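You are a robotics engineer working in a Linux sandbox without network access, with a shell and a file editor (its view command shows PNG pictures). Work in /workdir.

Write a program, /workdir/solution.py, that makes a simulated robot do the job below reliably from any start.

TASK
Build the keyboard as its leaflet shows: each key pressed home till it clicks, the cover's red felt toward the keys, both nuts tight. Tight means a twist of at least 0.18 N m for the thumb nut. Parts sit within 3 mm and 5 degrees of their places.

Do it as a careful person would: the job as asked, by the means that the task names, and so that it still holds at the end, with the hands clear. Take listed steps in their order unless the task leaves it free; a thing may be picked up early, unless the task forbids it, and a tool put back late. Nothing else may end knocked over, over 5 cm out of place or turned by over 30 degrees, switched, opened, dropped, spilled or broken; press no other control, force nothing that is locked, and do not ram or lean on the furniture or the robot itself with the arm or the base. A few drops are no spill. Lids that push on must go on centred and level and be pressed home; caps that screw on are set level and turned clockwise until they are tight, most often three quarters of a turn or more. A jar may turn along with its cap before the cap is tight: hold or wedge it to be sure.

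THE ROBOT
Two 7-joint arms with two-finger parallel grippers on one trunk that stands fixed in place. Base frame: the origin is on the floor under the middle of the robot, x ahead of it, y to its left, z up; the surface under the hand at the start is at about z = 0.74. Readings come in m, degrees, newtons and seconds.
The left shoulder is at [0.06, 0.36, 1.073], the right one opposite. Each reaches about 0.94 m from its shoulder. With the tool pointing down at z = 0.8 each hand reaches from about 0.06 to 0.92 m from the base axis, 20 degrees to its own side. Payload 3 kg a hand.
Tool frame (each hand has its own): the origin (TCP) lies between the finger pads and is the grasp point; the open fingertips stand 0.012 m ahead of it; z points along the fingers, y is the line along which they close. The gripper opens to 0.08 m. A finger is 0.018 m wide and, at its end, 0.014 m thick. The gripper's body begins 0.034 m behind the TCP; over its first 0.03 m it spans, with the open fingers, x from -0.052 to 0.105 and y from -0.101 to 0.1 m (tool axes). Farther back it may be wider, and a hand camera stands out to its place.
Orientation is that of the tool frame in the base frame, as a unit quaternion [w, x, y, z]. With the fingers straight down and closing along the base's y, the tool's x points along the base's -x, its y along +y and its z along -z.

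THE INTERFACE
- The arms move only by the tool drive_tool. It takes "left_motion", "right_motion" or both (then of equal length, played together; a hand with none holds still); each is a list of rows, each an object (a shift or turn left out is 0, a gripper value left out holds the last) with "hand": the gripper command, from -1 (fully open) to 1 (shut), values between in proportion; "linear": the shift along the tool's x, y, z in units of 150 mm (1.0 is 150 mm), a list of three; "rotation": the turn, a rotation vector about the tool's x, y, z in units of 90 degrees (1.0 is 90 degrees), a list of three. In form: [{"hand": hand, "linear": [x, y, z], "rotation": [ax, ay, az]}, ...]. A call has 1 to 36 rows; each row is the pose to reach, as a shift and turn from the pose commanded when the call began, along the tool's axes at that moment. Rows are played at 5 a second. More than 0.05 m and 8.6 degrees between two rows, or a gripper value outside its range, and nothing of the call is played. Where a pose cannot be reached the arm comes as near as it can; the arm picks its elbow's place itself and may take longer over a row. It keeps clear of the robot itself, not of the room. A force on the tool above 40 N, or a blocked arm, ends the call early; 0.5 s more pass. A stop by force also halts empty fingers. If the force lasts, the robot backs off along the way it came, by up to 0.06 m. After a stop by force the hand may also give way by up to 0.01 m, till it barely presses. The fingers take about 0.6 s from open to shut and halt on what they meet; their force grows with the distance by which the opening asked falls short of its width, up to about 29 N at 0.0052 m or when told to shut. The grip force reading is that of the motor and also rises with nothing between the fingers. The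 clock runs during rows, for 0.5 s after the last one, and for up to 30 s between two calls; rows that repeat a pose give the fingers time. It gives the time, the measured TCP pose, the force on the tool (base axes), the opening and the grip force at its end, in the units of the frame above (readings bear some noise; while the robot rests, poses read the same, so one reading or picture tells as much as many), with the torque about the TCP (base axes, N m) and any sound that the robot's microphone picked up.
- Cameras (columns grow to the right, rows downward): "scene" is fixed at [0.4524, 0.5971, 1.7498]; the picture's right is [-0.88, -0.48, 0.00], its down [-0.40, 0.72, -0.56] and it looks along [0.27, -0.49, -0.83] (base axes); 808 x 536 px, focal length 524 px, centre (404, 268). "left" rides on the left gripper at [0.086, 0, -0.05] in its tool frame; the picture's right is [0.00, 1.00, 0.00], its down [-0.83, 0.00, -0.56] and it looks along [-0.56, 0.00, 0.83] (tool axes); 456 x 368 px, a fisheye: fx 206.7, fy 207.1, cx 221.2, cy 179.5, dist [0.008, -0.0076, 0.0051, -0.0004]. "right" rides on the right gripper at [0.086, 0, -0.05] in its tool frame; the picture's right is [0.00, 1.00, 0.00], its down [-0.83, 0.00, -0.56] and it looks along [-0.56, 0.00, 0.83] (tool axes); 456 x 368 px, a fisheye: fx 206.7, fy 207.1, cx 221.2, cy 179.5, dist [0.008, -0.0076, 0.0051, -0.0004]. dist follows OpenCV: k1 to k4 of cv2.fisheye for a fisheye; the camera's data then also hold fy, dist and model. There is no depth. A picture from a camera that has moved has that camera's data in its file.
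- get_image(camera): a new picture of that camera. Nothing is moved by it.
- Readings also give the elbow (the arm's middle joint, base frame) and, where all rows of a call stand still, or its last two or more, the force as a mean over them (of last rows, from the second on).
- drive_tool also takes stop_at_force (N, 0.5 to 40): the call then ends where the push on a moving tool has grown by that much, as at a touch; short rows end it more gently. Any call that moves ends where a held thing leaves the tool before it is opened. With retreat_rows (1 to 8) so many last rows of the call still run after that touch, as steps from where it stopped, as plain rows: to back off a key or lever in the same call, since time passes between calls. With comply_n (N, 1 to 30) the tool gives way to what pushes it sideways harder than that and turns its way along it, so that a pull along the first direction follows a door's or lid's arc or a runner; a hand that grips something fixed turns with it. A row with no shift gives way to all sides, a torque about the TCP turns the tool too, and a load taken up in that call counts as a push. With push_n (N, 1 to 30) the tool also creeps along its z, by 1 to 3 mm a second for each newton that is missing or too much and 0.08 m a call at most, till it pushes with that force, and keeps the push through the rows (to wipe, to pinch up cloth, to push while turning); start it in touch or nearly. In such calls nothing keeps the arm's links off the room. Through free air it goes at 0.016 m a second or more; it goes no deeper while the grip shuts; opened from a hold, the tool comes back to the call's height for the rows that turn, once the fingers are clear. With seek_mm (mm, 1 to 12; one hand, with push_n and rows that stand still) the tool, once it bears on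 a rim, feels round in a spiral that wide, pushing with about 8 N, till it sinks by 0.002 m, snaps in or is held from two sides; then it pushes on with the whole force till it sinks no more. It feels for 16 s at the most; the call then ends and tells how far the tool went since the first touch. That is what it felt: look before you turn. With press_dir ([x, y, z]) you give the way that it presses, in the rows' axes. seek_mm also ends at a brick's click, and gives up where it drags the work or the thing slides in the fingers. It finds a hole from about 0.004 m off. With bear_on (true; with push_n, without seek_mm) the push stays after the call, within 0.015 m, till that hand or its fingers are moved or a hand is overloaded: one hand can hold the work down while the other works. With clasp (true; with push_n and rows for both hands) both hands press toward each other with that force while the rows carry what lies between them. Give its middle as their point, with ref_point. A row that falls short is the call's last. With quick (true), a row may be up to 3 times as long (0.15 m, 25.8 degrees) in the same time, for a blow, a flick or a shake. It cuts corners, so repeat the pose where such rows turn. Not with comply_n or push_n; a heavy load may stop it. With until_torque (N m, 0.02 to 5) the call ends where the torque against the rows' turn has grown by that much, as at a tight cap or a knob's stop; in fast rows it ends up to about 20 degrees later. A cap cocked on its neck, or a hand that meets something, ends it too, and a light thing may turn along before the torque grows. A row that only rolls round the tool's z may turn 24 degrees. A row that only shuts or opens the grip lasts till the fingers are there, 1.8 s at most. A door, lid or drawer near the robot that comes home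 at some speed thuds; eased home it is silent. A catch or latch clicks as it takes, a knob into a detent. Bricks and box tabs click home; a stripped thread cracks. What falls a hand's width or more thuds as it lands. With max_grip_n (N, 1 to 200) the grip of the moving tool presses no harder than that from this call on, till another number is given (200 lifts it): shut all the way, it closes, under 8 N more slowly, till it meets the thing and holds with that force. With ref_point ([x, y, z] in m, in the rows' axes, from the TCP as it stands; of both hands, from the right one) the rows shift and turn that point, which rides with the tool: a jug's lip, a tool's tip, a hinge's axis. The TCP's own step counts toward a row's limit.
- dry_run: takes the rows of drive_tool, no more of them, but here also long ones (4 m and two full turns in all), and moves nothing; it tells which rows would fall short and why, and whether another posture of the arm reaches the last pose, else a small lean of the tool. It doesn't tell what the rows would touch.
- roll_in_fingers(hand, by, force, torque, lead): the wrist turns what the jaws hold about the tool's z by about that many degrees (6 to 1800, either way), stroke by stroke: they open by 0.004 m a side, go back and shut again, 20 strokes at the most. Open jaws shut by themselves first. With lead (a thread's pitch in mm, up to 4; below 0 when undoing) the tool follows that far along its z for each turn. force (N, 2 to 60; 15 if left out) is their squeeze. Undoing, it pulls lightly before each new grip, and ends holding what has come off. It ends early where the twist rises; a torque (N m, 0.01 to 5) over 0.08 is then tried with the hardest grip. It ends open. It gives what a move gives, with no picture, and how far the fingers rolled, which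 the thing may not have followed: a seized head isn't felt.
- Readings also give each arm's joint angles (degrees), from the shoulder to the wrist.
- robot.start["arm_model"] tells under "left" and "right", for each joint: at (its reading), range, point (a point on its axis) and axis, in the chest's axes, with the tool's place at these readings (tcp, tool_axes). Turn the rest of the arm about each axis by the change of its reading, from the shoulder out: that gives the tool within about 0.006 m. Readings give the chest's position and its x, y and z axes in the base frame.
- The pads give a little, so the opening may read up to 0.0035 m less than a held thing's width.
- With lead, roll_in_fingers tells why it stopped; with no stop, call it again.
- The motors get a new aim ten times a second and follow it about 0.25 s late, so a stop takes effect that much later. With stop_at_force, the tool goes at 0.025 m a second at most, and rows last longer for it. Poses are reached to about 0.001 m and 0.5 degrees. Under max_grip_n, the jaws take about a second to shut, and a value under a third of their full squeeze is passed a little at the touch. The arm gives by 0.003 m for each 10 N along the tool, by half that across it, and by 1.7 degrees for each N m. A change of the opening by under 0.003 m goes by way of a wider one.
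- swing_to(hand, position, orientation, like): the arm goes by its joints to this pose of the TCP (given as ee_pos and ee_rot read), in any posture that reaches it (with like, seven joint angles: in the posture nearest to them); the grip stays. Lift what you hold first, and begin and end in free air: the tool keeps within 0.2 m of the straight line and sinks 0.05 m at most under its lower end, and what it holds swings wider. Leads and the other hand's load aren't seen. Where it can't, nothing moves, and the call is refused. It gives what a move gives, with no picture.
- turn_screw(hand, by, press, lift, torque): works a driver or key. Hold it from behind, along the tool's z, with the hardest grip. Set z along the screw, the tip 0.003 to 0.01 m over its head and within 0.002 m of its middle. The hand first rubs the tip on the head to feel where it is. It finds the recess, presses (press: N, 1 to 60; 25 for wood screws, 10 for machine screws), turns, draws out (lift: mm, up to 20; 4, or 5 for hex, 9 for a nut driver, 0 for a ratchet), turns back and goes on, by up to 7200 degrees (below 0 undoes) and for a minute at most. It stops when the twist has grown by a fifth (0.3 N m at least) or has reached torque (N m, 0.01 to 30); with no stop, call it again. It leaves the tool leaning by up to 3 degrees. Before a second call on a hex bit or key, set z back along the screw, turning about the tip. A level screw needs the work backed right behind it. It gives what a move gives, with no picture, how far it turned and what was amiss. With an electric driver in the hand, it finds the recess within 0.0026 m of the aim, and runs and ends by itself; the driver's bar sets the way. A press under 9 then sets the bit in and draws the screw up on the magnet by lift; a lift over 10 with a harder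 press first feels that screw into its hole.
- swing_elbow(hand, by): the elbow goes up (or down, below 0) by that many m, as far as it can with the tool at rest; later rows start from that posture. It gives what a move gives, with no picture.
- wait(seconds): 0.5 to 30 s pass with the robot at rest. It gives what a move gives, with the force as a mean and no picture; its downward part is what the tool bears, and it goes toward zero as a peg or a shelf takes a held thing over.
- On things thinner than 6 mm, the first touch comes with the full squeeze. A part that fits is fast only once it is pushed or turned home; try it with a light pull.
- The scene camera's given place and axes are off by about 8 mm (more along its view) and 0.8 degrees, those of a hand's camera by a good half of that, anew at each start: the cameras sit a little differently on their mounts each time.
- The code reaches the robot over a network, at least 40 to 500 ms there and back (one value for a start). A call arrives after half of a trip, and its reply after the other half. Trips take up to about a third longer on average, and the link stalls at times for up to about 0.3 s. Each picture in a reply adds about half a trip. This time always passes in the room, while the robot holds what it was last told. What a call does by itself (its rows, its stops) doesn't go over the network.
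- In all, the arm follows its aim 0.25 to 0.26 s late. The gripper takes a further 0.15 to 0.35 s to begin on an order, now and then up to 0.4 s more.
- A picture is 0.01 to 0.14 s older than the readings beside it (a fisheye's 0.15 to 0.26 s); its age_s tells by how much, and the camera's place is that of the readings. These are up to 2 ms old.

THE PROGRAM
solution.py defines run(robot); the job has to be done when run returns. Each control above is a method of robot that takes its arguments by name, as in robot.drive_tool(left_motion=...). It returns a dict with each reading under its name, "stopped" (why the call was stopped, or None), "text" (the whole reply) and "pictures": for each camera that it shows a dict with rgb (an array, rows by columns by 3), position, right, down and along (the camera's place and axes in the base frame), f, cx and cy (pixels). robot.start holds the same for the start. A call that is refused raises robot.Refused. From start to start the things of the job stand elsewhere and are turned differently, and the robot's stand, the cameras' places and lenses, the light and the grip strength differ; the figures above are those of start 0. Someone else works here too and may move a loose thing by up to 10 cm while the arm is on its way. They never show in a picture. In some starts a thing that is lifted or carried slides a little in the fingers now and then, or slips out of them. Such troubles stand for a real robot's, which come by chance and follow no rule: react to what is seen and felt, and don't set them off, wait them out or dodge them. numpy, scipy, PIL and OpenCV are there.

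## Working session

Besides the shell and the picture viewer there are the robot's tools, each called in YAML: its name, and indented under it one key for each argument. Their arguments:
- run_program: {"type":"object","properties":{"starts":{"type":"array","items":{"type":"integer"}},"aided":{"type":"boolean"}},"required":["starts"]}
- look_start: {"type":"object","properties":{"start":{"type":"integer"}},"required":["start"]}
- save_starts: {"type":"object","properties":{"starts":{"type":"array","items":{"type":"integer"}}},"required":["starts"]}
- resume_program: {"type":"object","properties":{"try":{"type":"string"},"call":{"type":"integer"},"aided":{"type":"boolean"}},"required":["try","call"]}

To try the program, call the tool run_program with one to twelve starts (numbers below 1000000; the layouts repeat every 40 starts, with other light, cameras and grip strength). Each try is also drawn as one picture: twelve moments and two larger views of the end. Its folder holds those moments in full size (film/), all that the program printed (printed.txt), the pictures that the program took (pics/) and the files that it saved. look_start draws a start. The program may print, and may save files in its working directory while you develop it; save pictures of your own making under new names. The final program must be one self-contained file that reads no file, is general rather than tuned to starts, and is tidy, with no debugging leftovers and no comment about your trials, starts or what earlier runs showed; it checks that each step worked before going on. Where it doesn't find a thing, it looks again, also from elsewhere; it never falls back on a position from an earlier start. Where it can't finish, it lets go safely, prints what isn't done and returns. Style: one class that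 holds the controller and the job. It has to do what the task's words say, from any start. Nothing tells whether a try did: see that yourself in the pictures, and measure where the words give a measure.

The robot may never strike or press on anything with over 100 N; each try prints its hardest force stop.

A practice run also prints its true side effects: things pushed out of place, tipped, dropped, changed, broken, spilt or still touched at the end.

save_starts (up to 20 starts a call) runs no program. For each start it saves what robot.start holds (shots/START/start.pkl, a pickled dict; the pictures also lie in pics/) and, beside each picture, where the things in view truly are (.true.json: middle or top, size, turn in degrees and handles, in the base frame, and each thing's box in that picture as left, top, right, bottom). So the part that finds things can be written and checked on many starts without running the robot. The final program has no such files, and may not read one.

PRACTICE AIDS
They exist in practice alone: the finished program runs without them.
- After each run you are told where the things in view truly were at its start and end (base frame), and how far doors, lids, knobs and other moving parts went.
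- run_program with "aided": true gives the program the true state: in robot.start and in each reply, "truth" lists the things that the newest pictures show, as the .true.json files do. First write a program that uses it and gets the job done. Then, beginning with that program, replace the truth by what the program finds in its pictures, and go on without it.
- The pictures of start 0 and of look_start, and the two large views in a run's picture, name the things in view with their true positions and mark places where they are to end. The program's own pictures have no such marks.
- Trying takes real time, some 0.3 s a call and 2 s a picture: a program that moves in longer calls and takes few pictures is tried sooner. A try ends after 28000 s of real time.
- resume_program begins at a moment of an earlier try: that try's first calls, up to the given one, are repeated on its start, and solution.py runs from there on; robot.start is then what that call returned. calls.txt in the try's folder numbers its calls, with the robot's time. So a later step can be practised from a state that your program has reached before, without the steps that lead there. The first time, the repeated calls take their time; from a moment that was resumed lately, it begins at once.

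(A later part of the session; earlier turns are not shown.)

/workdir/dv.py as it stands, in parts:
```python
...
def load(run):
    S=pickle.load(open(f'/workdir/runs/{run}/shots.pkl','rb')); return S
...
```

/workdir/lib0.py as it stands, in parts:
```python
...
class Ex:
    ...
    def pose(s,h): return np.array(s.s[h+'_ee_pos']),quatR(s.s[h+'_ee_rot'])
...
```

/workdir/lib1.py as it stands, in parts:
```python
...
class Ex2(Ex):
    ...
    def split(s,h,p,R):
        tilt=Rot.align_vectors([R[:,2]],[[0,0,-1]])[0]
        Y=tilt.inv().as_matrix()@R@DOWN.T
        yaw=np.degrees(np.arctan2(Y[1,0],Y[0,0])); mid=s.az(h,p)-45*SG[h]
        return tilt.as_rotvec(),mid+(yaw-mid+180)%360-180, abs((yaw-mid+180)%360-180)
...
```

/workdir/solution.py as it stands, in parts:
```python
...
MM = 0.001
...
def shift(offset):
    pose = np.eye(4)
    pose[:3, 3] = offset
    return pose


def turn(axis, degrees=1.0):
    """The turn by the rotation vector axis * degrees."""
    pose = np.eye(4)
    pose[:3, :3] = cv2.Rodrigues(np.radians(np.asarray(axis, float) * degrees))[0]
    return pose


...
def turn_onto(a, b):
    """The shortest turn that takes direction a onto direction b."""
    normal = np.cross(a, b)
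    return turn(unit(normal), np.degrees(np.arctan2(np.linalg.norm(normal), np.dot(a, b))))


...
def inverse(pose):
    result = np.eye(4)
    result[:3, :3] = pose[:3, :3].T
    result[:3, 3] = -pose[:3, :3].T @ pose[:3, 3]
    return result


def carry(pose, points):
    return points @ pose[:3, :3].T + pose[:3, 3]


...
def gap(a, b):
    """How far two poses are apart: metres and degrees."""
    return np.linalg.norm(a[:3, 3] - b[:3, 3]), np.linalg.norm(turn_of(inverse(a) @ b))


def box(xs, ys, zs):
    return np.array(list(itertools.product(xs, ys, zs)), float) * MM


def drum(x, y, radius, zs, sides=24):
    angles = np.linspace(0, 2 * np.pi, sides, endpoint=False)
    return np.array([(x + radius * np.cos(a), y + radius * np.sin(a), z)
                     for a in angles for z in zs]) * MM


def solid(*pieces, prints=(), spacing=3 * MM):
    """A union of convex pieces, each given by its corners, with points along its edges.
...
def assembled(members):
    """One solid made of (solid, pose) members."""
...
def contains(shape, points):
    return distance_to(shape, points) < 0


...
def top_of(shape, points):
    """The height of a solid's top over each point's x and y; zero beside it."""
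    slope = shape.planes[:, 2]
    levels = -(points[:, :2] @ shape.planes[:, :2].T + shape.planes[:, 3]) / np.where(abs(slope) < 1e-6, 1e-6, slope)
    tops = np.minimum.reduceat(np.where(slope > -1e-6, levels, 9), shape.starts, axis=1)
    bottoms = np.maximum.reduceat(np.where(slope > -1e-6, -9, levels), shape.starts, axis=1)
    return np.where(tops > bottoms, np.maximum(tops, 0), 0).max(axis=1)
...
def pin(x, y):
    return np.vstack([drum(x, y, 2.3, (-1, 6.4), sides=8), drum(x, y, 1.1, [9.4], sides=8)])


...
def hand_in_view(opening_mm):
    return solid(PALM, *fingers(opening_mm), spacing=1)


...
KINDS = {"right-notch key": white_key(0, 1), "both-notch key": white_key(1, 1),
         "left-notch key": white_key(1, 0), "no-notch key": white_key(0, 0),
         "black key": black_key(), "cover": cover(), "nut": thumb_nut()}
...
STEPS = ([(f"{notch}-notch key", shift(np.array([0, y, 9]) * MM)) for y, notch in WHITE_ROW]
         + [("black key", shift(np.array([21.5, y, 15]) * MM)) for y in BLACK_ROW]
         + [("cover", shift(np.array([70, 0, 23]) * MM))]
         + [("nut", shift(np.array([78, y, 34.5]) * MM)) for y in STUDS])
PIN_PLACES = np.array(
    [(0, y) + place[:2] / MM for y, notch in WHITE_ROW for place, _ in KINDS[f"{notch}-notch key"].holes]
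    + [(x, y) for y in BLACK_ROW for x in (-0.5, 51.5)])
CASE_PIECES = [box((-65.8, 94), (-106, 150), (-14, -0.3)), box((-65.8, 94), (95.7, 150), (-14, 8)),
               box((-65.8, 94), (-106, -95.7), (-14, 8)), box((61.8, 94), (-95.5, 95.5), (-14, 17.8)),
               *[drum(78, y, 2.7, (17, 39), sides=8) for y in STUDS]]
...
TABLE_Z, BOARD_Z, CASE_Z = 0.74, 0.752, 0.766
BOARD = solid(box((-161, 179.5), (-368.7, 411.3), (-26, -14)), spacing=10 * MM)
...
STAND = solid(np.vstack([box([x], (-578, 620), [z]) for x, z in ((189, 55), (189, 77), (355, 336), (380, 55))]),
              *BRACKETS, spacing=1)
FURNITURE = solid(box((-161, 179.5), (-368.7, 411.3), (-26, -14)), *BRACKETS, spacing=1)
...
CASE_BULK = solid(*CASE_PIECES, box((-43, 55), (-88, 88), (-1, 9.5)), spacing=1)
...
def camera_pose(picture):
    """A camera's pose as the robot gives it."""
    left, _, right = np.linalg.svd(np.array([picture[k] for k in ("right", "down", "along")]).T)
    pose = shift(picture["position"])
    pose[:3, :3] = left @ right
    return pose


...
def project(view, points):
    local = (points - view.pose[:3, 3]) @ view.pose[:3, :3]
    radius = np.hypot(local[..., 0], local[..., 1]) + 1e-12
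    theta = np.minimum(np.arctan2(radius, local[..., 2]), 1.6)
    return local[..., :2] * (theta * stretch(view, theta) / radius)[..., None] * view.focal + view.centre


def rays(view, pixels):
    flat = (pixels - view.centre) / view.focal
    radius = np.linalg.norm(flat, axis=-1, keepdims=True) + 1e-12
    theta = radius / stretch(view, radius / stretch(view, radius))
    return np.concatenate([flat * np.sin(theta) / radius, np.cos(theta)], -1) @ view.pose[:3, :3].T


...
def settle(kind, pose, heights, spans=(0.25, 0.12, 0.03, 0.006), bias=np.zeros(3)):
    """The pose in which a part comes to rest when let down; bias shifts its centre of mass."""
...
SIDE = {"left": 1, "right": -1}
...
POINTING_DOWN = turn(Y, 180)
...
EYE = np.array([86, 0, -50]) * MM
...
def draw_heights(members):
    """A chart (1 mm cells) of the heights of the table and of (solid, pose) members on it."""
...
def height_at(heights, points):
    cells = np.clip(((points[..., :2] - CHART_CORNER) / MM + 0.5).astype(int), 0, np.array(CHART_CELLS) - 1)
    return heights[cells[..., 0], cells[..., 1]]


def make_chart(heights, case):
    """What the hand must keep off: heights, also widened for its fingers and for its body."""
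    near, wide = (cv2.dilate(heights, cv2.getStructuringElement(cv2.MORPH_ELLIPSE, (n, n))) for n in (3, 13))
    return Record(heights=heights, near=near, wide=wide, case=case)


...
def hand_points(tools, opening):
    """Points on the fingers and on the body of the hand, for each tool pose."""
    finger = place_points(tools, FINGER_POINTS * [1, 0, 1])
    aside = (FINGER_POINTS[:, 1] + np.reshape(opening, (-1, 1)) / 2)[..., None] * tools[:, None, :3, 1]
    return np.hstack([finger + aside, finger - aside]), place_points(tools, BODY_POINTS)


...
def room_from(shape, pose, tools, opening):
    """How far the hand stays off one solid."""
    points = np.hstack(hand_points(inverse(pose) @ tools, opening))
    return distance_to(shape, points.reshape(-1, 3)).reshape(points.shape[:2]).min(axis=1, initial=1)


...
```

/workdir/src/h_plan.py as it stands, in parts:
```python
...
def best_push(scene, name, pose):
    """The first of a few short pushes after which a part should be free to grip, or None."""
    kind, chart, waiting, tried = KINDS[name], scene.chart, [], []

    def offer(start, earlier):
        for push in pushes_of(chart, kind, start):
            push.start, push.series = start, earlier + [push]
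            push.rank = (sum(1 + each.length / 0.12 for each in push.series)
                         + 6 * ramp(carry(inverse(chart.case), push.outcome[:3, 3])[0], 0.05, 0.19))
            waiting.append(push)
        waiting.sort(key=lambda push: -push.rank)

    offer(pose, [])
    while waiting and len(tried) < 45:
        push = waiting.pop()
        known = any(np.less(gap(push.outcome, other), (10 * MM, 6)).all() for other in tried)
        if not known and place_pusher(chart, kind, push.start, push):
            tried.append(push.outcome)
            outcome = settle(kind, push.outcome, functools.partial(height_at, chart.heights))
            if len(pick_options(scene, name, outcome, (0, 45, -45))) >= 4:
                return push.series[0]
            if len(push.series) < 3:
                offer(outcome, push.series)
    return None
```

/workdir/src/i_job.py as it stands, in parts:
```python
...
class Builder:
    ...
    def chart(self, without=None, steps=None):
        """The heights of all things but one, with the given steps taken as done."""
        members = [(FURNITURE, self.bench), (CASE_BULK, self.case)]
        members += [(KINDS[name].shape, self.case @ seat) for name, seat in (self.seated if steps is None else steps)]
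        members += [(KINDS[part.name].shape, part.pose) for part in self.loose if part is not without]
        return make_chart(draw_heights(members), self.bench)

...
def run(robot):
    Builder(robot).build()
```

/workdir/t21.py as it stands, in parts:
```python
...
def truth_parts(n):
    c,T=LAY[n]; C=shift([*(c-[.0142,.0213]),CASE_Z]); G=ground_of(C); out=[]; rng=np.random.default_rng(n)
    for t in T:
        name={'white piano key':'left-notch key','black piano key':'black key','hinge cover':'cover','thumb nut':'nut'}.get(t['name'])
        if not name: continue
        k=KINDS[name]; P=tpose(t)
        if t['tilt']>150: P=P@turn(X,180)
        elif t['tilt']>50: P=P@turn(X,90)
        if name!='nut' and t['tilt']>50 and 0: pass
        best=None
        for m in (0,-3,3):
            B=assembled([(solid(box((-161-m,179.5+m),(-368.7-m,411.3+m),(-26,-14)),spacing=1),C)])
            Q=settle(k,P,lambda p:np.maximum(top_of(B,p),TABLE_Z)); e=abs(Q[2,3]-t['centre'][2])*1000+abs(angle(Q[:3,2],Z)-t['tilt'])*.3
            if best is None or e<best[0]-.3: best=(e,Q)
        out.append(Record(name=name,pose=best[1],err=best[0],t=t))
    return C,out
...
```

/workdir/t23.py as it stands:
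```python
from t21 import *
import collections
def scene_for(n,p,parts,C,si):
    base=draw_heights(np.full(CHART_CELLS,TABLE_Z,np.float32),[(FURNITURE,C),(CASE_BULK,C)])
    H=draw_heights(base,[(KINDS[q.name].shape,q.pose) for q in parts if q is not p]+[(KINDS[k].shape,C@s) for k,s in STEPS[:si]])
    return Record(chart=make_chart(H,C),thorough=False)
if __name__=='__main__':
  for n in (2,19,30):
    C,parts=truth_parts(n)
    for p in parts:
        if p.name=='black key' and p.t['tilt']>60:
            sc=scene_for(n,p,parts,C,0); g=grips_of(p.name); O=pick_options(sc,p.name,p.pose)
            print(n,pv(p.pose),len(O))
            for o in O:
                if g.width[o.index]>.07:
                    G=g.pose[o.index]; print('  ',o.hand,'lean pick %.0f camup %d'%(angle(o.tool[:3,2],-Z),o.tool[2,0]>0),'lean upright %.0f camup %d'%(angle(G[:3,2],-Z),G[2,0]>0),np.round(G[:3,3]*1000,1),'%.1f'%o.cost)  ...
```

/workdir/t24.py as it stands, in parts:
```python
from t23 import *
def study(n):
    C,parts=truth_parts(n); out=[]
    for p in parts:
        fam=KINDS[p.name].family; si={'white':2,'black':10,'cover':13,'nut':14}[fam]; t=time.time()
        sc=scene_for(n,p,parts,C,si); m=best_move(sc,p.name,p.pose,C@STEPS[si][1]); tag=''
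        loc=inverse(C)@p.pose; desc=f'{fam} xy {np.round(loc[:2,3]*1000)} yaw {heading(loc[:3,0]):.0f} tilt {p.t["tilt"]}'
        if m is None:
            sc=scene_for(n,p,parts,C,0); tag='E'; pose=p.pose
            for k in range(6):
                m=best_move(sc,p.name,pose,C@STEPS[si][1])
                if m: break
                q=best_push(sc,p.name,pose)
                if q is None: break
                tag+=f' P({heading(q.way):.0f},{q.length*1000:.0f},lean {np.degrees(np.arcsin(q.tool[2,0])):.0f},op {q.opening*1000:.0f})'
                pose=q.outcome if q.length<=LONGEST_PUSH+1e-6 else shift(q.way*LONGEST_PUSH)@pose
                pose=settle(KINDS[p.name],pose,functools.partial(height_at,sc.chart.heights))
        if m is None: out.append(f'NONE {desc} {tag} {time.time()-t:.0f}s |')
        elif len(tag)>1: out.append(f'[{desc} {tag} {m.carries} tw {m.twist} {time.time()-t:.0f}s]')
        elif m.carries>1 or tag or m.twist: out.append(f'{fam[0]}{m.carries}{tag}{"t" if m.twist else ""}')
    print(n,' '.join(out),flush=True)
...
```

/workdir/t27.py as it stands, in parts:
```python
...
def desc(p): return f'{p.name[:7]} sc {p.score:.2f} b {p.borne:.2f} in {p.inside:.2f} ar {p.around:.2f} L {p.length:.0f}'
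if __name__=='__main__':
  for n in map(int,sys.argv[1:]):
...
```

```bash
            return (margin * (1 if part.inspected else 0.2) + 0.001 * (part.name != name),
                    np.linalg.norm(part.pose[:3, 3] - self.case[:3, 3]))

        while True:
            parts = [part for part in self.loose if KINDS[part.name].family == KINDS[name].family]
            if not parts:
                raise Setback(f"no {name} was found")
            part = min(parts, key=doubt)
            if part.inspected:
                part.name, part.pose = name, part.rivals[name].pose if part.name != name else part.pose
                return part
            self.inspect(part)

    def hemmed_in(self):
        """The parts behind the case that could not be fetched once the keys before them are in."""
        found = []
        for part in self.loose:
            if carry(inverse(self.case), part.pose[:3, 3])[0] > 0.08:
                index = max(i for i, (name, _) in enumerate(STEPS) if name == part.name)
                scene = Record(chart=self.chart(part, STEPS[:index]), thorough=False)
                if next(good_moves(scene, part.name, part.pose, self.case @ STEPS[index][1]), None) is None:
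                    found.append((part, self.case @ STEPS[index][1]))
        return found

    def recover(self, setback):
        """Gets back to a state from which the job can go on."""
        print(f"Setback: {setback}")
        try:
            if self.held:
                self.put_aside()
            self.look_for_missing(rounds=1)
        except Setback as another:
            print(f"Setback: {another}")

    def make_room(self):
        """Brings the parts that are hard to get at into the open while the case is still empty."""
        for attempt in range(14):
            parts = self.hemmed_in()
            if not parts:
                return
            part, seat = parts[attempt // 3 % len(parts)]
            try:
                self.inspect(part)
                self.carry_on(part, seat, direct=False)
            except Setback as setback:
                self.recover(setback)

    def do_step(self, name, seat):
        for _ in range(16):
            try:
                if self.carry_on(self.next_part(name), self.case @ seat):
                    self.install(name, seat)
                    self.seated.append((name, seat))
                    return
            except Setback as setback:
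                self.recover(setback)
        raise Setback(f"gave up on the {name}")

    def build(self):
        try:
            self.find_case()
            self.survey()
            self.look_for_missing(rounds=2)
            self.make_room()
            for name, seat in STEPS:
                self.do_step(name, seat)
        except Setback as setback:
            print(f"Stopped: {setback}. Not done: {', '.join(name for name, _ in STEPS[len(self.seated):])}.")
        for hand in SIDE:
            self.park(hand)


def run(robot):
    Builder(robot).build()
E
python3 - <<'E'
s=open('/workdir/src/g_reach.py').read()
a=s.index('def draw_heights'); b=s.index('def height_at')
s=s[:a]+'''def draw_heights(members):
    """A chart (1 mm cells) of the heights of the table and of (solid, pose) members on it."""
    heights = np.full(CHART_CELLS, TABLE_Z, np.float32)
    for shape, pose in members:
        if not np.array_equal(getattr(shape, "drawn_at", None), pose):
            placed = assembled([(shape, pose)])
            low, high = (np.clip((end(placed.corners[:, :2], axis=0) - CHART_CORNER) / MM + more, 0, CHART_CELLS).astype(int)
                         for end, more in ((np.min, 0), (np.max, 2)))
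            cells = np.dstack(np.mgrid[low[0]:high[0], low[1]:high[1]]) * MM + CHART_CORNER
            shape.drawn_at, shape.area = pose.copy(), np.s_[low[0]:high[0], low[1]:high[1]]
            shape.drawn = np.array([top_of(placed, row) for row in cells]).reshape(cells.shape[:2])
        heights[shape.area] = np.maximum(heights[shape.area], shape.drawn)
    return heights


'''+s[b:]
open('/workdir/src/g_reach.py','w').write(s)
s=open('/workdir/src/f_find.py').read()
s=s.replace('''def fit_held(''','''def has_gone(views, part):
    """Whether the views plainly show that a part is not where it was."""
    kind = KINDS[part.name]
    plain = [view for view in views if np.linalg.norm(view.pose[:3, 3] - part.pose[:3, 3]) < 0.28
             and sample_half(view.known, project(view, carry(part.pose, kind.shape.points))).mean() > 0.6]
    return bool(plain) and filling(plain, kind, part.pose)[0] < (0.3 if kind.family == "nut" else 0.55) * part.inside


def fit_held(''')
open('/workdir/src/f_find.py','w').write(s)
E
cat > devwrap.py <<'E'


# ---- dev wrapper
import pickle as _pk, time as _t, traceback as _tb, os as _os
np.set_printoptions(precision=1,suppress=True,linewidth=200)
_log=open('log.txt','w'); _shots=open('shots.pkl','wb'); _B=[None]; _stack=[]; _n=[0]; _truth=[None]
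def _pv(T): return np.round(np.r_[T[:3,3]*1000,turn_of(T)],1)
def _tv(h,T): return f"{np.round(T[:3,3]*1000,1)} yaw {upright_yaw(T):.0f} lean {angle(T[:3,2],-Z):.0f}"
def _w(s):
    b=_B[0]; _log.write(f"{b.state['time_s'] if b else 0:7.1f} #{_n[0]} {' '*len(_stack)}{s}\n"); _log.flush()
_FAM={'white piano key':'white','black piano key':'black','hinge cover':'cover','thumb nut':'nut'}
def _match(name,pose):
    c=[t for t in _truth[0] or [] if _FAM.get(t['name'])==KINDS[name].family]
    if not c: return ''
    t=min(c,key=lambda t:np.linalg.norm(t['centre']-pose[:3,3]))
    return f" | d {np.round((pose[:3,3]-t['centre'])*1000,1)} yaw {wrap(heading(pose[:3,0])-t['yaw']-90):.0f} tilt {angle(pose[:3,2],Z):.0f}/{t['tilt']}"
def _s(x):
    if isinstance(x,np.ndarray): return str(_pv(x)) if x.shape==(4,4) else str(np.round(x*1000,1)) if x.size<7 else 'arr'
    if isinstance(x,Record):
        if hasattr(x,'rivals'): return f"<{x.name} {_pv(x.pose)} sc {x.score:.2f} b {getattr(x,'borne',0):.2f} in {x.inside:.2f} ar {getattr(x,'around',0):.2f} riv {' '.join(k[:2]+'%.2f'%g.score for k,g in x.rivals.items() if k!=x.name)}{_match(x.name,x.pose)}>"
        if hasattr(x,'twist'): return f"<move {x.hand} {_tv(x.hand,x.tool)} op {x.opening*1000:.0f} tw {x.twist} n {x.carries} cost {x.cost:.1f} -> {_tv(x.hand,x.release)}>"
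        if hasattr(x,'stroke'): return f"<push {x.hand} {_tv(x.hand,x.tool)} op {x.opening*1000:.0f} way {heading(x.way):.0f} len {x.length}>"
        return 'rec'
    if isinstance(x,(list,tuple)): return '['+', '.join(_s(y) for y in x[:16])+']'
    if isinstance(x,float): return '%.4f'%x
    return str(x)[:60]
class _Proxy:
    def __init__(s,r): s._r=r; s.start=r.start; s.Refused=r.Refused
    def __getattr__(s,k):
        def f(**a):
            _n[0]+=1; r=getattr(s._r,k)(**a)
            if k=='get_image':
                _truth[0]=r.get('truth'); b=_B[0]; h=a['camera']; p=dict(r['pictures'][h]); p['rgb']=cv2.imencode('.png',p['rgb'])[1]
                strip=lambda q:Record(**{k:v for k,v in vars(q).items() if k not in('views','rivals')})
                _pk.dump(dict(n=_n[0],hand=h,tool=b.tool(h),width=b.width(h),pic=p,truth=_truth[0],stack=list(_stack),mounts=b.mounts,case=b.case,bench=b.bench,held=b.held,seated=len(b.seated),loose=[strip(q) for q in b.loose]),_shots); _shots.flush(); _w('picture')
            elif k=='dry_run':
                t=[v for q,v in r.items() if 'short' in q]
                if t: _w('dry: '+t[0][:170])
            else:
                h='left' if 'left_motion' in a else 'right' if 'right_motion' in a else a.get('hand'); b=_B[0]; b.state=r
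                _w(f". {h[0]} {len(a.get(h+'_motion',[]))} {[k for k in a if 'motion' not in k]} {_tv(h,b.tool(h))} F {r[h+'_wrist_force']} M {r[h+'_moment'][2]} w {r[h+'_width']*1000:.1f} {'HEARD '+str(r['heard']) if r.get('heard') else ''} {'STOP '+r['stopped'][:110] if r['stopped'] else ''}")
            return r
        return f
def _trace(f,name,skip=0,args=True,after=None):
    def g(*a,**k):
        if args: _w(f"{name} {' '.join(_s(x) for x in a[skip:])}")
        _stack.append(name); t=_t.process_time()
        try: r=f(*a,**k)
        except Setback as e:
            _stack.pop()
            if not getattr(e,'seen',0): e.seen=1; _w(f'SETBACK in {name}: {e}')
            raise
        _stack.pop(); dt=_t.process_time()-t
        if r is not None and _s(r)!='rec' or after: _w(f"{name} = {_s(r)} {after(*a) if after else ''} {'cpu %.0f'%dt if dt>2 else ''}")
        return r
    return g
for _k in 'survey look_for_missing pick set_down put_aside nudge lower_in press screw_down make_room do_step recover'.split(): setattr(Builder,_k,_trace(getattr(Builder,_k),_k,1))
for _k in 'choose_move hemmed_in confirm turning_range'.split(): setattr(Builder,_k,_trace(getattr(Builder,_k),_k,1,False))
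Builder.inspect=_trace(Builder.inspect,'inspect',1,True,lambda b,p:_s(p))
Builder.find_case=_trace(Builder.find_case,'find_case',1,True,lambda b:f"{_pv(b.case)} {[_pv(m) for m in b.mounts.values()]}")
Builder.sight_load=_trace(Builder.sight_load,'sight_load',1,False,lambda b:_match(b.held.name,b.tool(b.held.hand)@b.held.pose))
Builder.sight_seat=_trace(Builder.sight_seat,'sight_seat',1,False,lambda b,v:str(_pv(inverse(b.bench)@b.case)))
_fh=fit_held
def fit_held(view,name,held,blockers):
    r=_fh(view,name,held,blockers); _w(f"fit_held {r[0]:.2f} {_pv(inverse(held)@r[1])}"); return r
_se=search
def search(*a):
    r=_se(*a)
    for p in r: _w('found '+_s(p))
    return r
best_push=_trace(best_push,'best_push',1,False)
def run(robot):
    b=Builder(_Proxy(robot)); _B[0]=b
    try: DEV(b) if 'DEV' in globals() else b.build()
    except Exception: _w('CRASH '+_tb.format_exc()); print(_tb.format_exc()[-600:])
    _w(f'END cpu {_t.process_time():.0f} seated {len(b.seated)}')
E
cat > mk.sh <<'E'
#!/bin/bash
cd /workdir; ./build.sh; cat core.py devwrap.py $1 > solution.py; python3 -m pyflakes core.py 2>/dev/null; python3 -c "import ast;ast.parse(open('solution.py').read())"
E
chmod +x mk.sh; ./mk.sh; python3 -c "
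import time;t=time.time();import core;print(time.time()-t)"; grep -n "environ\|THREADS" src/*.py; python3 -c "import threadpoolctl" ; python3 -c "import numpy;print(numpy.__version__);numpy.show_config()" | grep -i "name\|^[0-9]" | head -5
```

```text
/dev/vda        252G  1.9G   80G   3% /
1.9380102157592773
2.3.5
      "name": "gcc",
      "name": "cython",
      "name": "gcc",
      "name": "scipy-openblas",Traceback (most recent call last):
  File "<string>", line 1, in <module>
    import threadpoolctl
ModuleNotFoundError: No module named 'threadpoolctl'
numpy/__config__.py:155: UserWarning: Install `pyyaml` for better output
  warnings.warn("Install `pyyaml` for better output", stacklevel=1)
```

run_program:
  starts: [3]
  aided: true

```text
start 3: the program ran to its end; ended at 1 s after 2 calls; force stops 0; side effects: none; picture: runs/012_start3/film.png
truly, at the start (base frame, m): hinge cover middle [0.497, -0.12, 0.757], turned 2.0 degrees; white piano key middle [0.741, 0.492, 0.749], turned 125.0 degrees; white piano key middle [0.487, 0.33, 0.759], turned -84.0 degrees; white piano key middle [0.567, 0.472, 0.757], turned -31.0 degrees; white piano key middle [0.595, 0.227, 0.761], turned -93.0 degrees; white piano key middle [0.75, 0.395, 0.761], turned -87.0 degrees; white piano key middle [0.801, 0.303, 0.761], turned 124.0 degrees; white piano key middle [0.75, 0.227, 0.761], turned -93.0 degrees; white piano key middle [0.523, 0.09, 0.761], turned -23.0 degrees; black piano key middle [0.78, -0.247, 0.767], turned 144.0 degrees; black piano key middle [0.737, -0.376, 0.755], turned 124.0 degrees; black piano key middle [0.564, -0.215, 0.767], turned 95.0 degrees; black piano key middle [0.796, -0.066, 0.767], turned 19.0 degrees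; black piano key middle [0.76, -0.31, 0.767], turned -88.0 degrees; thumb nut middle [0.525, -0.042, 0.758], turned -137.0 degrees; thumb nut middle [0.643, -0.383, 0.746], turned -138.0 degrees
truly, at the end (base frame, m): hinge cover middle [0.497, -0.12, 0.757], turned 2.0 degrees; white piano key middle [0.741, 0.492, 0.749], turned 125.0 degrees; white piano key middle [0.487, 0.33, 0.759], turned -84.0 degrees; white piano key middle [0.567, 0.472, 0.757], turned -31.0 degrees; white piano key middle [0.595, 0.227, 0.761], turned -93.0 degrees; white piano key middle [0.75, 0.395, 0.761], turned -87.0 degrees; white piano key middle [0.801, 0.303, 0.761], turned 124.0 degrees; white piano key middle [0.75, 0.227, 0.761], turned -93.0 degrees; white piano key middle [0.523, 0.09, 0.761], turned -23.0 degrees; black piano key middle [0.78, -0.247, 0.767], turned 144.0 degrees; black piano key middle [0.737, -0.376, 0.755], turned 124.0 degrees; black piano key middle [0.564, -0.215, 0.767], turned 95.0 degrees; black piano key middle [0.796, -0.066, 0.767], turned 19.0 degrees; black piano key middle [0.76, -0.31, 0.767], turned -88.0 degrees; thumb nut middle [0.525, -0.042, 0.758], turned -137.0 degrees; thumb nut middle [0.643, -0.383, 0.746], turned -138.0 degrees
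, distance, yaw)
  File "solution.py", line 1418, in look
    self.clear_other(hand)
    ~~~~~~~~~~~~~~~~^^^^^^
  File "solution.py", line 1375, in clear_other
    self.park("left" if hand == "right" else "right")
    ~~~~~~~~~^^^^^^^^^^^^^^^^^^^^^^^^^^^^^^^^^^^^^^^^
  File "solution.py", line 1372, in park
    self.glide(hand, corner)
    ~~~~~~~~~~^^^^^^^^^^^^^^
  File "solution.py", line 1311, in glide
    for end in [path[len(path) // 2]] * (degrees > 165) + [target]:
               ~~~~~~~~~~~~~~~~~~~~~~~^~~~~~~~~~~~~~~~~
TypeError: can't multiply sequence by non-int of type 'numpy.bool'
```

```bash
cd /workdir && sed -i 's/for end in \[path\[len(path) \/\/ 2\]\] \* (degrees > 165) + \[target\]:/for end in (path[len(path) \/\/ 2], target) if degrees > 165 else (target,):/' src/i_job.py && sed -i 's/draw_heights(np.full(CHART_CELLS,TABLE_Z,np.float32),\(.*\)\])\(; out=\[\]\)\?$/draw_heights(\1])\2/' t21.py t23.py t27.py && python3 - <<'E'
s=open('/workdir/t23.py').read()
a=s.index('def scene_for'); b=s.index("if __name__")
s=s[:a]+'''def scene_for(n,p,parts,C,si):
    H=draw_heights([(FURNITURE,C),(CASE_BULK,C)]+[(KINDS[q.name].shape,q.pose) for q in parts if q is not p]+[(KINDS[k].shape,C@s) for k,s in STEPS[:si]])
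    return Record(chart=make_chart(H,C),thorough=False)
'''
open('/workdir/t23.py','w').write(s)
s=open('/workdir/t21.py').read()
s=s[:s.index('def study')].replace("Q=settle(k,P,lambda p:np.maximum(top_of(B,p),TABLE_Z))","Q=settle(k,P,B)").replace("B=assembled([(solid(box((-161-m,179.5+m),(-368.7-m,411.3+m),(-26,-14)),spacing=1),C)])","B=HB[m]").replace("out=[]; rng","HB={m:draw_heights([(solid(box((-161-m,179.5+m),(-368.7-m,411.3+m),(-26,-14)),spacing=1),C)]) for m in (0,-3,3)}; out=[]; rng")
open('/workdir/t21.py','w').write(s)
s=open('/workdir/src/h_plan.py').read()
s=s.replace("settle(kind, push.outcome, functools.partial(height_at, chart.heights))","settle(kind, push.outcome, chart.heights)")
open('/workdir/src/h_plan.py','w').write(s)
E
sed -i 's/functools.partial(height_at,sc.chart.heights)/sc.chart.heights/; s/best_move(\([^;]*\]\))/next(good_moves(\1),None)/' t24.py
cat > mock.py <<'E'
import sys,os,importlib.util
from t21 import *
n=int(sys.argv[1]); rng=np.random.default_rng(n); PD=float(sys.argv[2]) if len(sys.argv)>2 else 0
C,parts=truth_parts(n); wn=list(rng.permutation([k for k,_ in STEPS[:8]])); G=draw_heights([(BOARD,C),(solid(*CASE_PIECES,spacing=1),C)])
for p in parts:
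    if 'notch' in p.name: p.name=str(wn.pop()); p.pose=settle(KINDS[p.name],p.pose,G,(.03,.006))
PIC=pickle.load(open('shots/0/start.pkl','rb'))['pictures']['left']
S=lambda *a:solid(*a,spacing=.01)
STATIC=[(S(box((-400,300),(-560,600),(-60,-26))),(60,90,65)),(BOARD,(110,110,120)),(STAND,(150,120,80)),(S(*CASE_PIECES[:3]),(120,35,35)),(S(box((-60,61.8),(-95.5,95.5),(-3,-.2)),*CASE_PIECES[3:],box((-60.8,89.5),(99,147),(0,8.6))),(40,40,42)),(S(*[pin(x,y) for x,y in PIN_PLACES]),(190,150,60))]
HOLE=S(drum(0,0,2.8,(-.15,.15),sides=8))
class R:
    class Refused(Exception): pass
    def __init__(s):
        s.T={'left':shift([.41,.04,1.055])@POINTING_DOWN,'right':shift([.47,-.28,1.085])@POINTING_DOWN}; s.w={'left':.08,'right':.08}; s.held={}; s.t=0; s.start=s.st()
    def st(s,stopped=None):
        d=dict(time_s=s.t,stopped=stopped)
        for h in SIDE: q=Rotation.from_matrix(s.T[h][:3,:3]).as_quat(); d.update({h+'_ee_pos':list(s.T[h][:3,3]),h+'_ee_rot':[q[3],*q[:3]],h+'_width':s.w[h],h+'_wrist_force':[0,0,0],h+'_mean force':[0,0,0],h+'_moment':[0,0,0]})
        return d
    def dry_run(s,**k): return {}
    def wait(s,**k): return s.st()
    def drop(s,h):
        p,_=s.held.pop(h)
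        for k,seat in STEPS:
            if k==p.name and np.linalg.norm((p.pose-C@seat)[:2,3])<.002:
                if k!='nut': p.pose=C@seat
                return
        p.pose=settle(KINDS[p.name],p.pose,G)
    def drive_tool(s,**k):
        h='left' if 'left_motion' in k else 'right'; T0=s.T[h]; rows=k[h+'_motion']; assert len(rows)<=36; last=T0; s.t+=.5
        for r in rows:
            T=T0@shift(np.array(r.get('linear',[0,0,0]))*.15)@turn(np.array(r.get('rotation',[0,0,0]))*90); m=3 if k.get('quick') else 1; s.t+=.2
            assert gap(T,last)[0]<.05*m and gap(T,last)[1]<8.6*m,gap(T,last)
            if 'stop_at_force' in k:
                tips=hand_points(T[None],s.w[h])[0][0]; H=draw_heights([(KINDS[p.name].shape,p.pose) for p in parts if gap(p.pose,T)[0]<.12 and p is not s.held.get(h,[0])[0]])
                if h in s.held: tips=carry(T@s.held[h][1],KINDS[s.held[h][0].name].shape.corners); H=G*0
                if s.w[h]==0 or h in s.held:
                    if T[2,3]<last[2,3]-1e-4 and (tips[:,2]-np.maximum(height_at(H,tips),np.minimum(height_at(G,tips),.7658))).min()<-.0007: return s.st('force')
                if abs(T[2,3]-last[2,3])<1e-4 and h not in s.held:
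                    for p in parts:
                        if gap(p.pose,T)[0]<.12 and room_from(KINDS[p.name].shape,p.pose,T[None],s.w[h])[0]<0: p.pose=shift((T-last)[:3,3])@p.pose
            if 'until_torque' in k and h in s.held:
                p=s.held[h][0]; p.turned=getattr(p,'turned',0)+gap(T,last)[1]
                if p.turned>1900: return s.st('torque')
            s.T[h]=last=T
            if h in s.held:
                s.held[h][0].pose=T@s.held[h][1]
                if rng.random()<PD and T[2,3]>.8 and 'until_torque' not in k: s.drop(h); s.w[h]=0; return s.st('left')
            if 'hand' in r:
                w=(1-r['hand'])*.04
                if h in s.held:
                    if w>s.w[h]: s.drop(h); s.w[h]=w
                    continue
                for p in parts if w<s.w[h] else ():
                    sh=KINDS[p.name].shape; ray=box((-8,0,8),np.arange(-40,40,.2),(0,5,8,11)); L=inverse(T)@p.pose; hit=ray[contains(sh,carry(inverse(L),ray))&(abs(ray[:,1])<s.w[h]/2)]
                    if len(hit):
                        if p.name!='nut':
                            a=np.argmax(abs(L[1,1:3]))+1 if abs(L[1,0])<.95 else 0; L=turn_onto(L[:3,a]*np.sign(L[1,a]),Y)@L; hit=ray[contains(sh,carry(inverse(L),ray))]
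                        w=np.ptp(hit[:,1]); s.held[h]=(p,shift(-(hit[:,1].min()+w/2)*Y)@L); p.pose=T@s.held[h][1]; break
                s.w[h]=w
        return s.st()
    def get_image(s,camera):
        P=s.T[camera]@shift(EYE); P[:3,:3]=P[:3,:3]@np.array([[0,1,0],[-.829,0,-.559],[-.559,0,.829]]).T; pic=dict(PIC,position=P[:3,3],right=P[:3,0],down=P[:3,1],along=P[:3,2])
        v=Record(focal=np.array([pic['f'],pic['fy']]),dist=pic['dist'],centre=np.array([pic['cx'],pic['cy']]),pose=camera_pose(pic)); D=rays(v,np.dstack(np.meshgrid(np.arange(456),np.arange(368)))); Zb=np.full((368,456),9.); im=np.full((368,456,3),90.)
        items=[(a,C,c) for a,c in STATIC]+[(KINDS[p.name].shape,p.pose,(200,195,180) if KINDS[p.name].shade=='light' else (45,45,48)) for p in parts]+[(HOLE,p.pose@shift(q),(10,10,10)) for p in parts for q,_ in KINDS[p.name].holes]+[(hand_in_view(round(s.w[camera]/MM)),s.T[camera],(150,150,150))]
        for sh,T,c in items:
            u=project(v,carry(T,np.vstack([sh.points,sh.corners]))); (l,t),(r,b)=np.clip(u.min(0)-2,0,460).astype(int),np.clip(u.max(0)+3,0,460).astype(int)
            if c in((60,90,65),(110,110,120)): l,t,r,b=0,0,456,368
            d=(D[t:b,l:r]@T[:3,:3]).astype(np.float32); e=carry(inverse(T),P[:3,3])
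            for pl in np.split(sh.planes,sh.starts[1:]) if d.size else ():
                nd=d@pl[:,:3].T.astype(np.float32); tt=-(pl[:,:3]@e+pl[:,3]).astype(np.float32)/(nd+1e-9); en=np.where(nd<0,tt,-9); k=en.argmax(2); en=en.max(2); ok=(en<np.where(nd>=0,tt,9).min(2))&(en>0)&(en<Zb[t:b,l:r])
                Zb[t:b,l:r][ok]=en[ok]; im[t:b,l:r][ok]=np.outer((.75+(pl[:,:3]@T[:3,:3].T)@[.08,.05,.25])[k[ok]],c)
        pic['rgb']=np.clip(im+rng.normal(0,1,im.shape),0,255).astype(np.uint8); return {'pictures':{camera:pic}}
os.makedirs(f'mock/{n}',exist_ok=True); os.chdir(f'mock/{n}'); sp=importlib.util.spec_from_file_location('sol','/workdir/solution.py'); sol=importlib.util.module_from_spec(sp); sp.loader.exec_module(sol); sol.run(R())
E
./mk.sh; export OMP_NUM_THREADS=1 OPENBLAS_NUM_THREADS=1; timeout 500 python3 mock.py 3 | tail -20; grep -v " \. \|picture" mock/3/log.txt | cut -c1-220 | tail -32
```

```text
Setback: no pose to look from
Setback: no nut was found
Setback: no pose to look from
Setback: no nut was found
Setback: no pose to look from
Setback: no nut was found
Setback: no pose to look from
Setback: no nut was found
Setback: no pose to look from
Setback: no nut was found
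Setback: no pose to look from
Setback: no nut was found
Setback: no pose to look from
Setback: no nut was found
Setback: no pose to look from
Setback: no nut was found
Setback: no pose to look from
Setback: no nut was found
Setback: no pose to look from
Stopped: gave up on the nut. Not done: nut.
  837.7 #827    survey [0, 0]
  847.5 #845    SETBACK in survey: no pose to look from
  847.5 #845  recover no nut was found
  847.5 #845   look_for_missing 
  847.5 #845    survey [0, 0]
  857.3 #863    SETBACK in survey: no pose to look from
  857.3 #863  recover no nut was found
  857.3 #863   look_for_missing 
  857.3 #863    survey [0, 0]
  867.1 #881    SETBACK in survey: no pose to look from
  867.1 #881  recover no nut was found
  867.1 #881   look_for_missing 
  867.1 #881    survey [0, 0]
  876.9 #899    SETBACK in survey: no pose to look from
  876.9 #899  recover no nut was found
  876.9 #899   look_for_missing 
  876.9 #899    survey [0, 0]
  886.7 #917    SETBACK in survey: no pose to look from
  886.7 #917  recover no nut was found
  886.7 #917   look_for_missing 
  886.7 #917    survey [0, 0]
  896.5 #935    SETBACK in survey: no pose to look from
  896.5 #935  recover no nut was found
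  896.5 #935   look_for_missing 
  896.5 #935    survey [0, 0]
  906.3 #953    SETBACK in survey: no pose to look from
  906.3 #953  recover no nut was found
  906.3 #953   look_for_missing 
  906.3 #953    survey [0, 0]
  916.1 #971    SETBACK in survey: no pose to look from
  916.1 #971 SETBACK in do_step: gave up on the nut
  918.4 #972 END cpu 256 seated 15
```

```bash
cd /workdir; grep -n "SETBACK\|found\|find_case =" mock/3/log.txt | cut -c1-170 | head -28; grep -n -m1 -B6 "no pose" mock/3/log.txt | cut -c1-150
```

```text
18:   17.8 #22 find_case = None [659.8  28.7 766.   -0.   -0.    0. ] [array([ 0. ,  0.1, -0. ,  0. , -0. , -0. ]), array([-0. ,  0.2, -0. ,  0. ,  0. ,  0. ])] cpu 14
46:   45.2 #60  found <cover [ 496.9 -120.   756.7   -5.5   -5.2   91.9] sc 1.13 b 0.68 in 1.00 ar 0.00 riv >
47:   45.2 #60  found <right-notch key [ 741.  492.  749.    0.   -0. -145.] sc 1.11 b 0.81 in 1.00 ar 0.00 riv le1.06 bo0.87 no0.80>
48:   45.2 #60  found <both-notch key [567.  472.  756.4  -7.    4.4  58.8] sc 1.10 b 0.81 in 0.96 ar 0.00 riv no0.63 ri0.84 le0.81>
49:   45.2 #60  found <both-notch key [595.1 227.  761.   -0.   -0.   -3. ] sc 1.05 b 0.78 in 0.92 ar 0.00 riv no0.63 ri0.85 le0.81>
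50:   45.2 #60  found <left-notch key [523.   89.9 761.   -0.    0.   66.9] sc 1.03 b 0.77 in 0.85 ar 0.00 riv ri0.98 bo0.71 no0.76>
51:   45.2 #60  found <both-notch key [750. 395. 761.   0.   0.   3.] sc 1.01 b 0.75 in 0.88 ar 0.01 riv no0.65 ri0.85 le0.81>
52:   45.2 #60  found <right-notch key [486.9 330.  759.1  -0.9  -9.6   6.1] sc 1.11 b 0.81 in 0.98 ar 0.00 riv bo0.88 no0.87 le1.06>
53:   45.2 #60  found <no-notch key [750.1 227.  761.    0.    0.   -3. ] sc 1.04 b 0.77 in 0.93 ar 0.00 riv bo0.70 ri0.85 le0.80>
54:   45.2 #60  found <left-notch key [ 801.   303.   761.     0.     0.  -145.9] sc 1.04 b 0.76 in 0.94 ar 0.01 riv bo0.73 no0.81 ri0.99>
55:   45.2 #60  found <black key [ 564.  -215.   767.    -0.    -0.  -174.9] sc 0.90 b 0.60 in 0.98 ar 0.00 riv >
56:   45.2 #60  found <black key [ 760.1 -310.   767.    -0.     0.     1.9] sc 0.79 b 0.53 in 0.99 ar 0.11 riv >
57:   45.2 #60  found <black key [ 737.1 -375.9  755.    -0.     0.  -145.9] sc 0.89 b 0.59 in 1.00 ar 0.01 riv >
58:   45.2 #60  found <black key [ 780.  -247.1  767.    -0.    -0.  -125.9] sc 0.89 b 0.61 in 0.98 ar 0.05 riv >
59:   45.2 #60  found <black key [796. -66. 767.   0.  -0. 109.] sc 0.91 b 0.62 in 0.99 ar 0.00 riv >
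60:   45.2 #60  found <nut [ 643.  -382.9  746.5   -0.    -0.     0. ] sc 1.08 b 0.78 in 1.00 ar 0.00 riv >
61:   45.2 #60  found <nut [525.  -42.  758.5  -0.    0.   -0.1] sc 0.93 b 0.66 in 0.89 ar 0.00 riv >
831:  705.2 #640  SETBACK in screw_down: the nut does not get tight
835:  705.2 #640    SETBACK in survey: no pose to look from
889:  753.9 #681  recover no nut was found
906:  769.1 #701    SETBACK in survey: no pose to look from
907:  769.1 #701  recover no nut was found
922:  778.9 #719    SETBACK in survey: no pose to look from
923:  778.9 #719  recover no nut was found
938:  788.7 #737    SETBACK in survey: no pose to look from
939:  788.7 #737  recover no nut was found
954:  798.5 #755    SETBACK in survey: no pose to look from
955:  798.5 #755  recover no nut was found
829-  704.5 #639   . l 6 ['quick'] [739.3  99.2 800.8] yaw -0 lean 1 F [0, 0, 0] M 0 w 65.0  
830-  705.2 #640   . l 1 ['max_grip_n'] [739.3  99.2 800.8] yaw -0 lean 1 F [0, 0, 0] M 0 w 65.0  
831-  705.2 #640  SETBACK in screw_down: the nut does not get tight
832-  705.2 #640  recover the nut does not get tight
833-  705.2 #640   look_for_missing 
834-  705.2 #640    survey [0, 0]
835:  705.2 #640    SETBACK in survey: no pose to look from
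```

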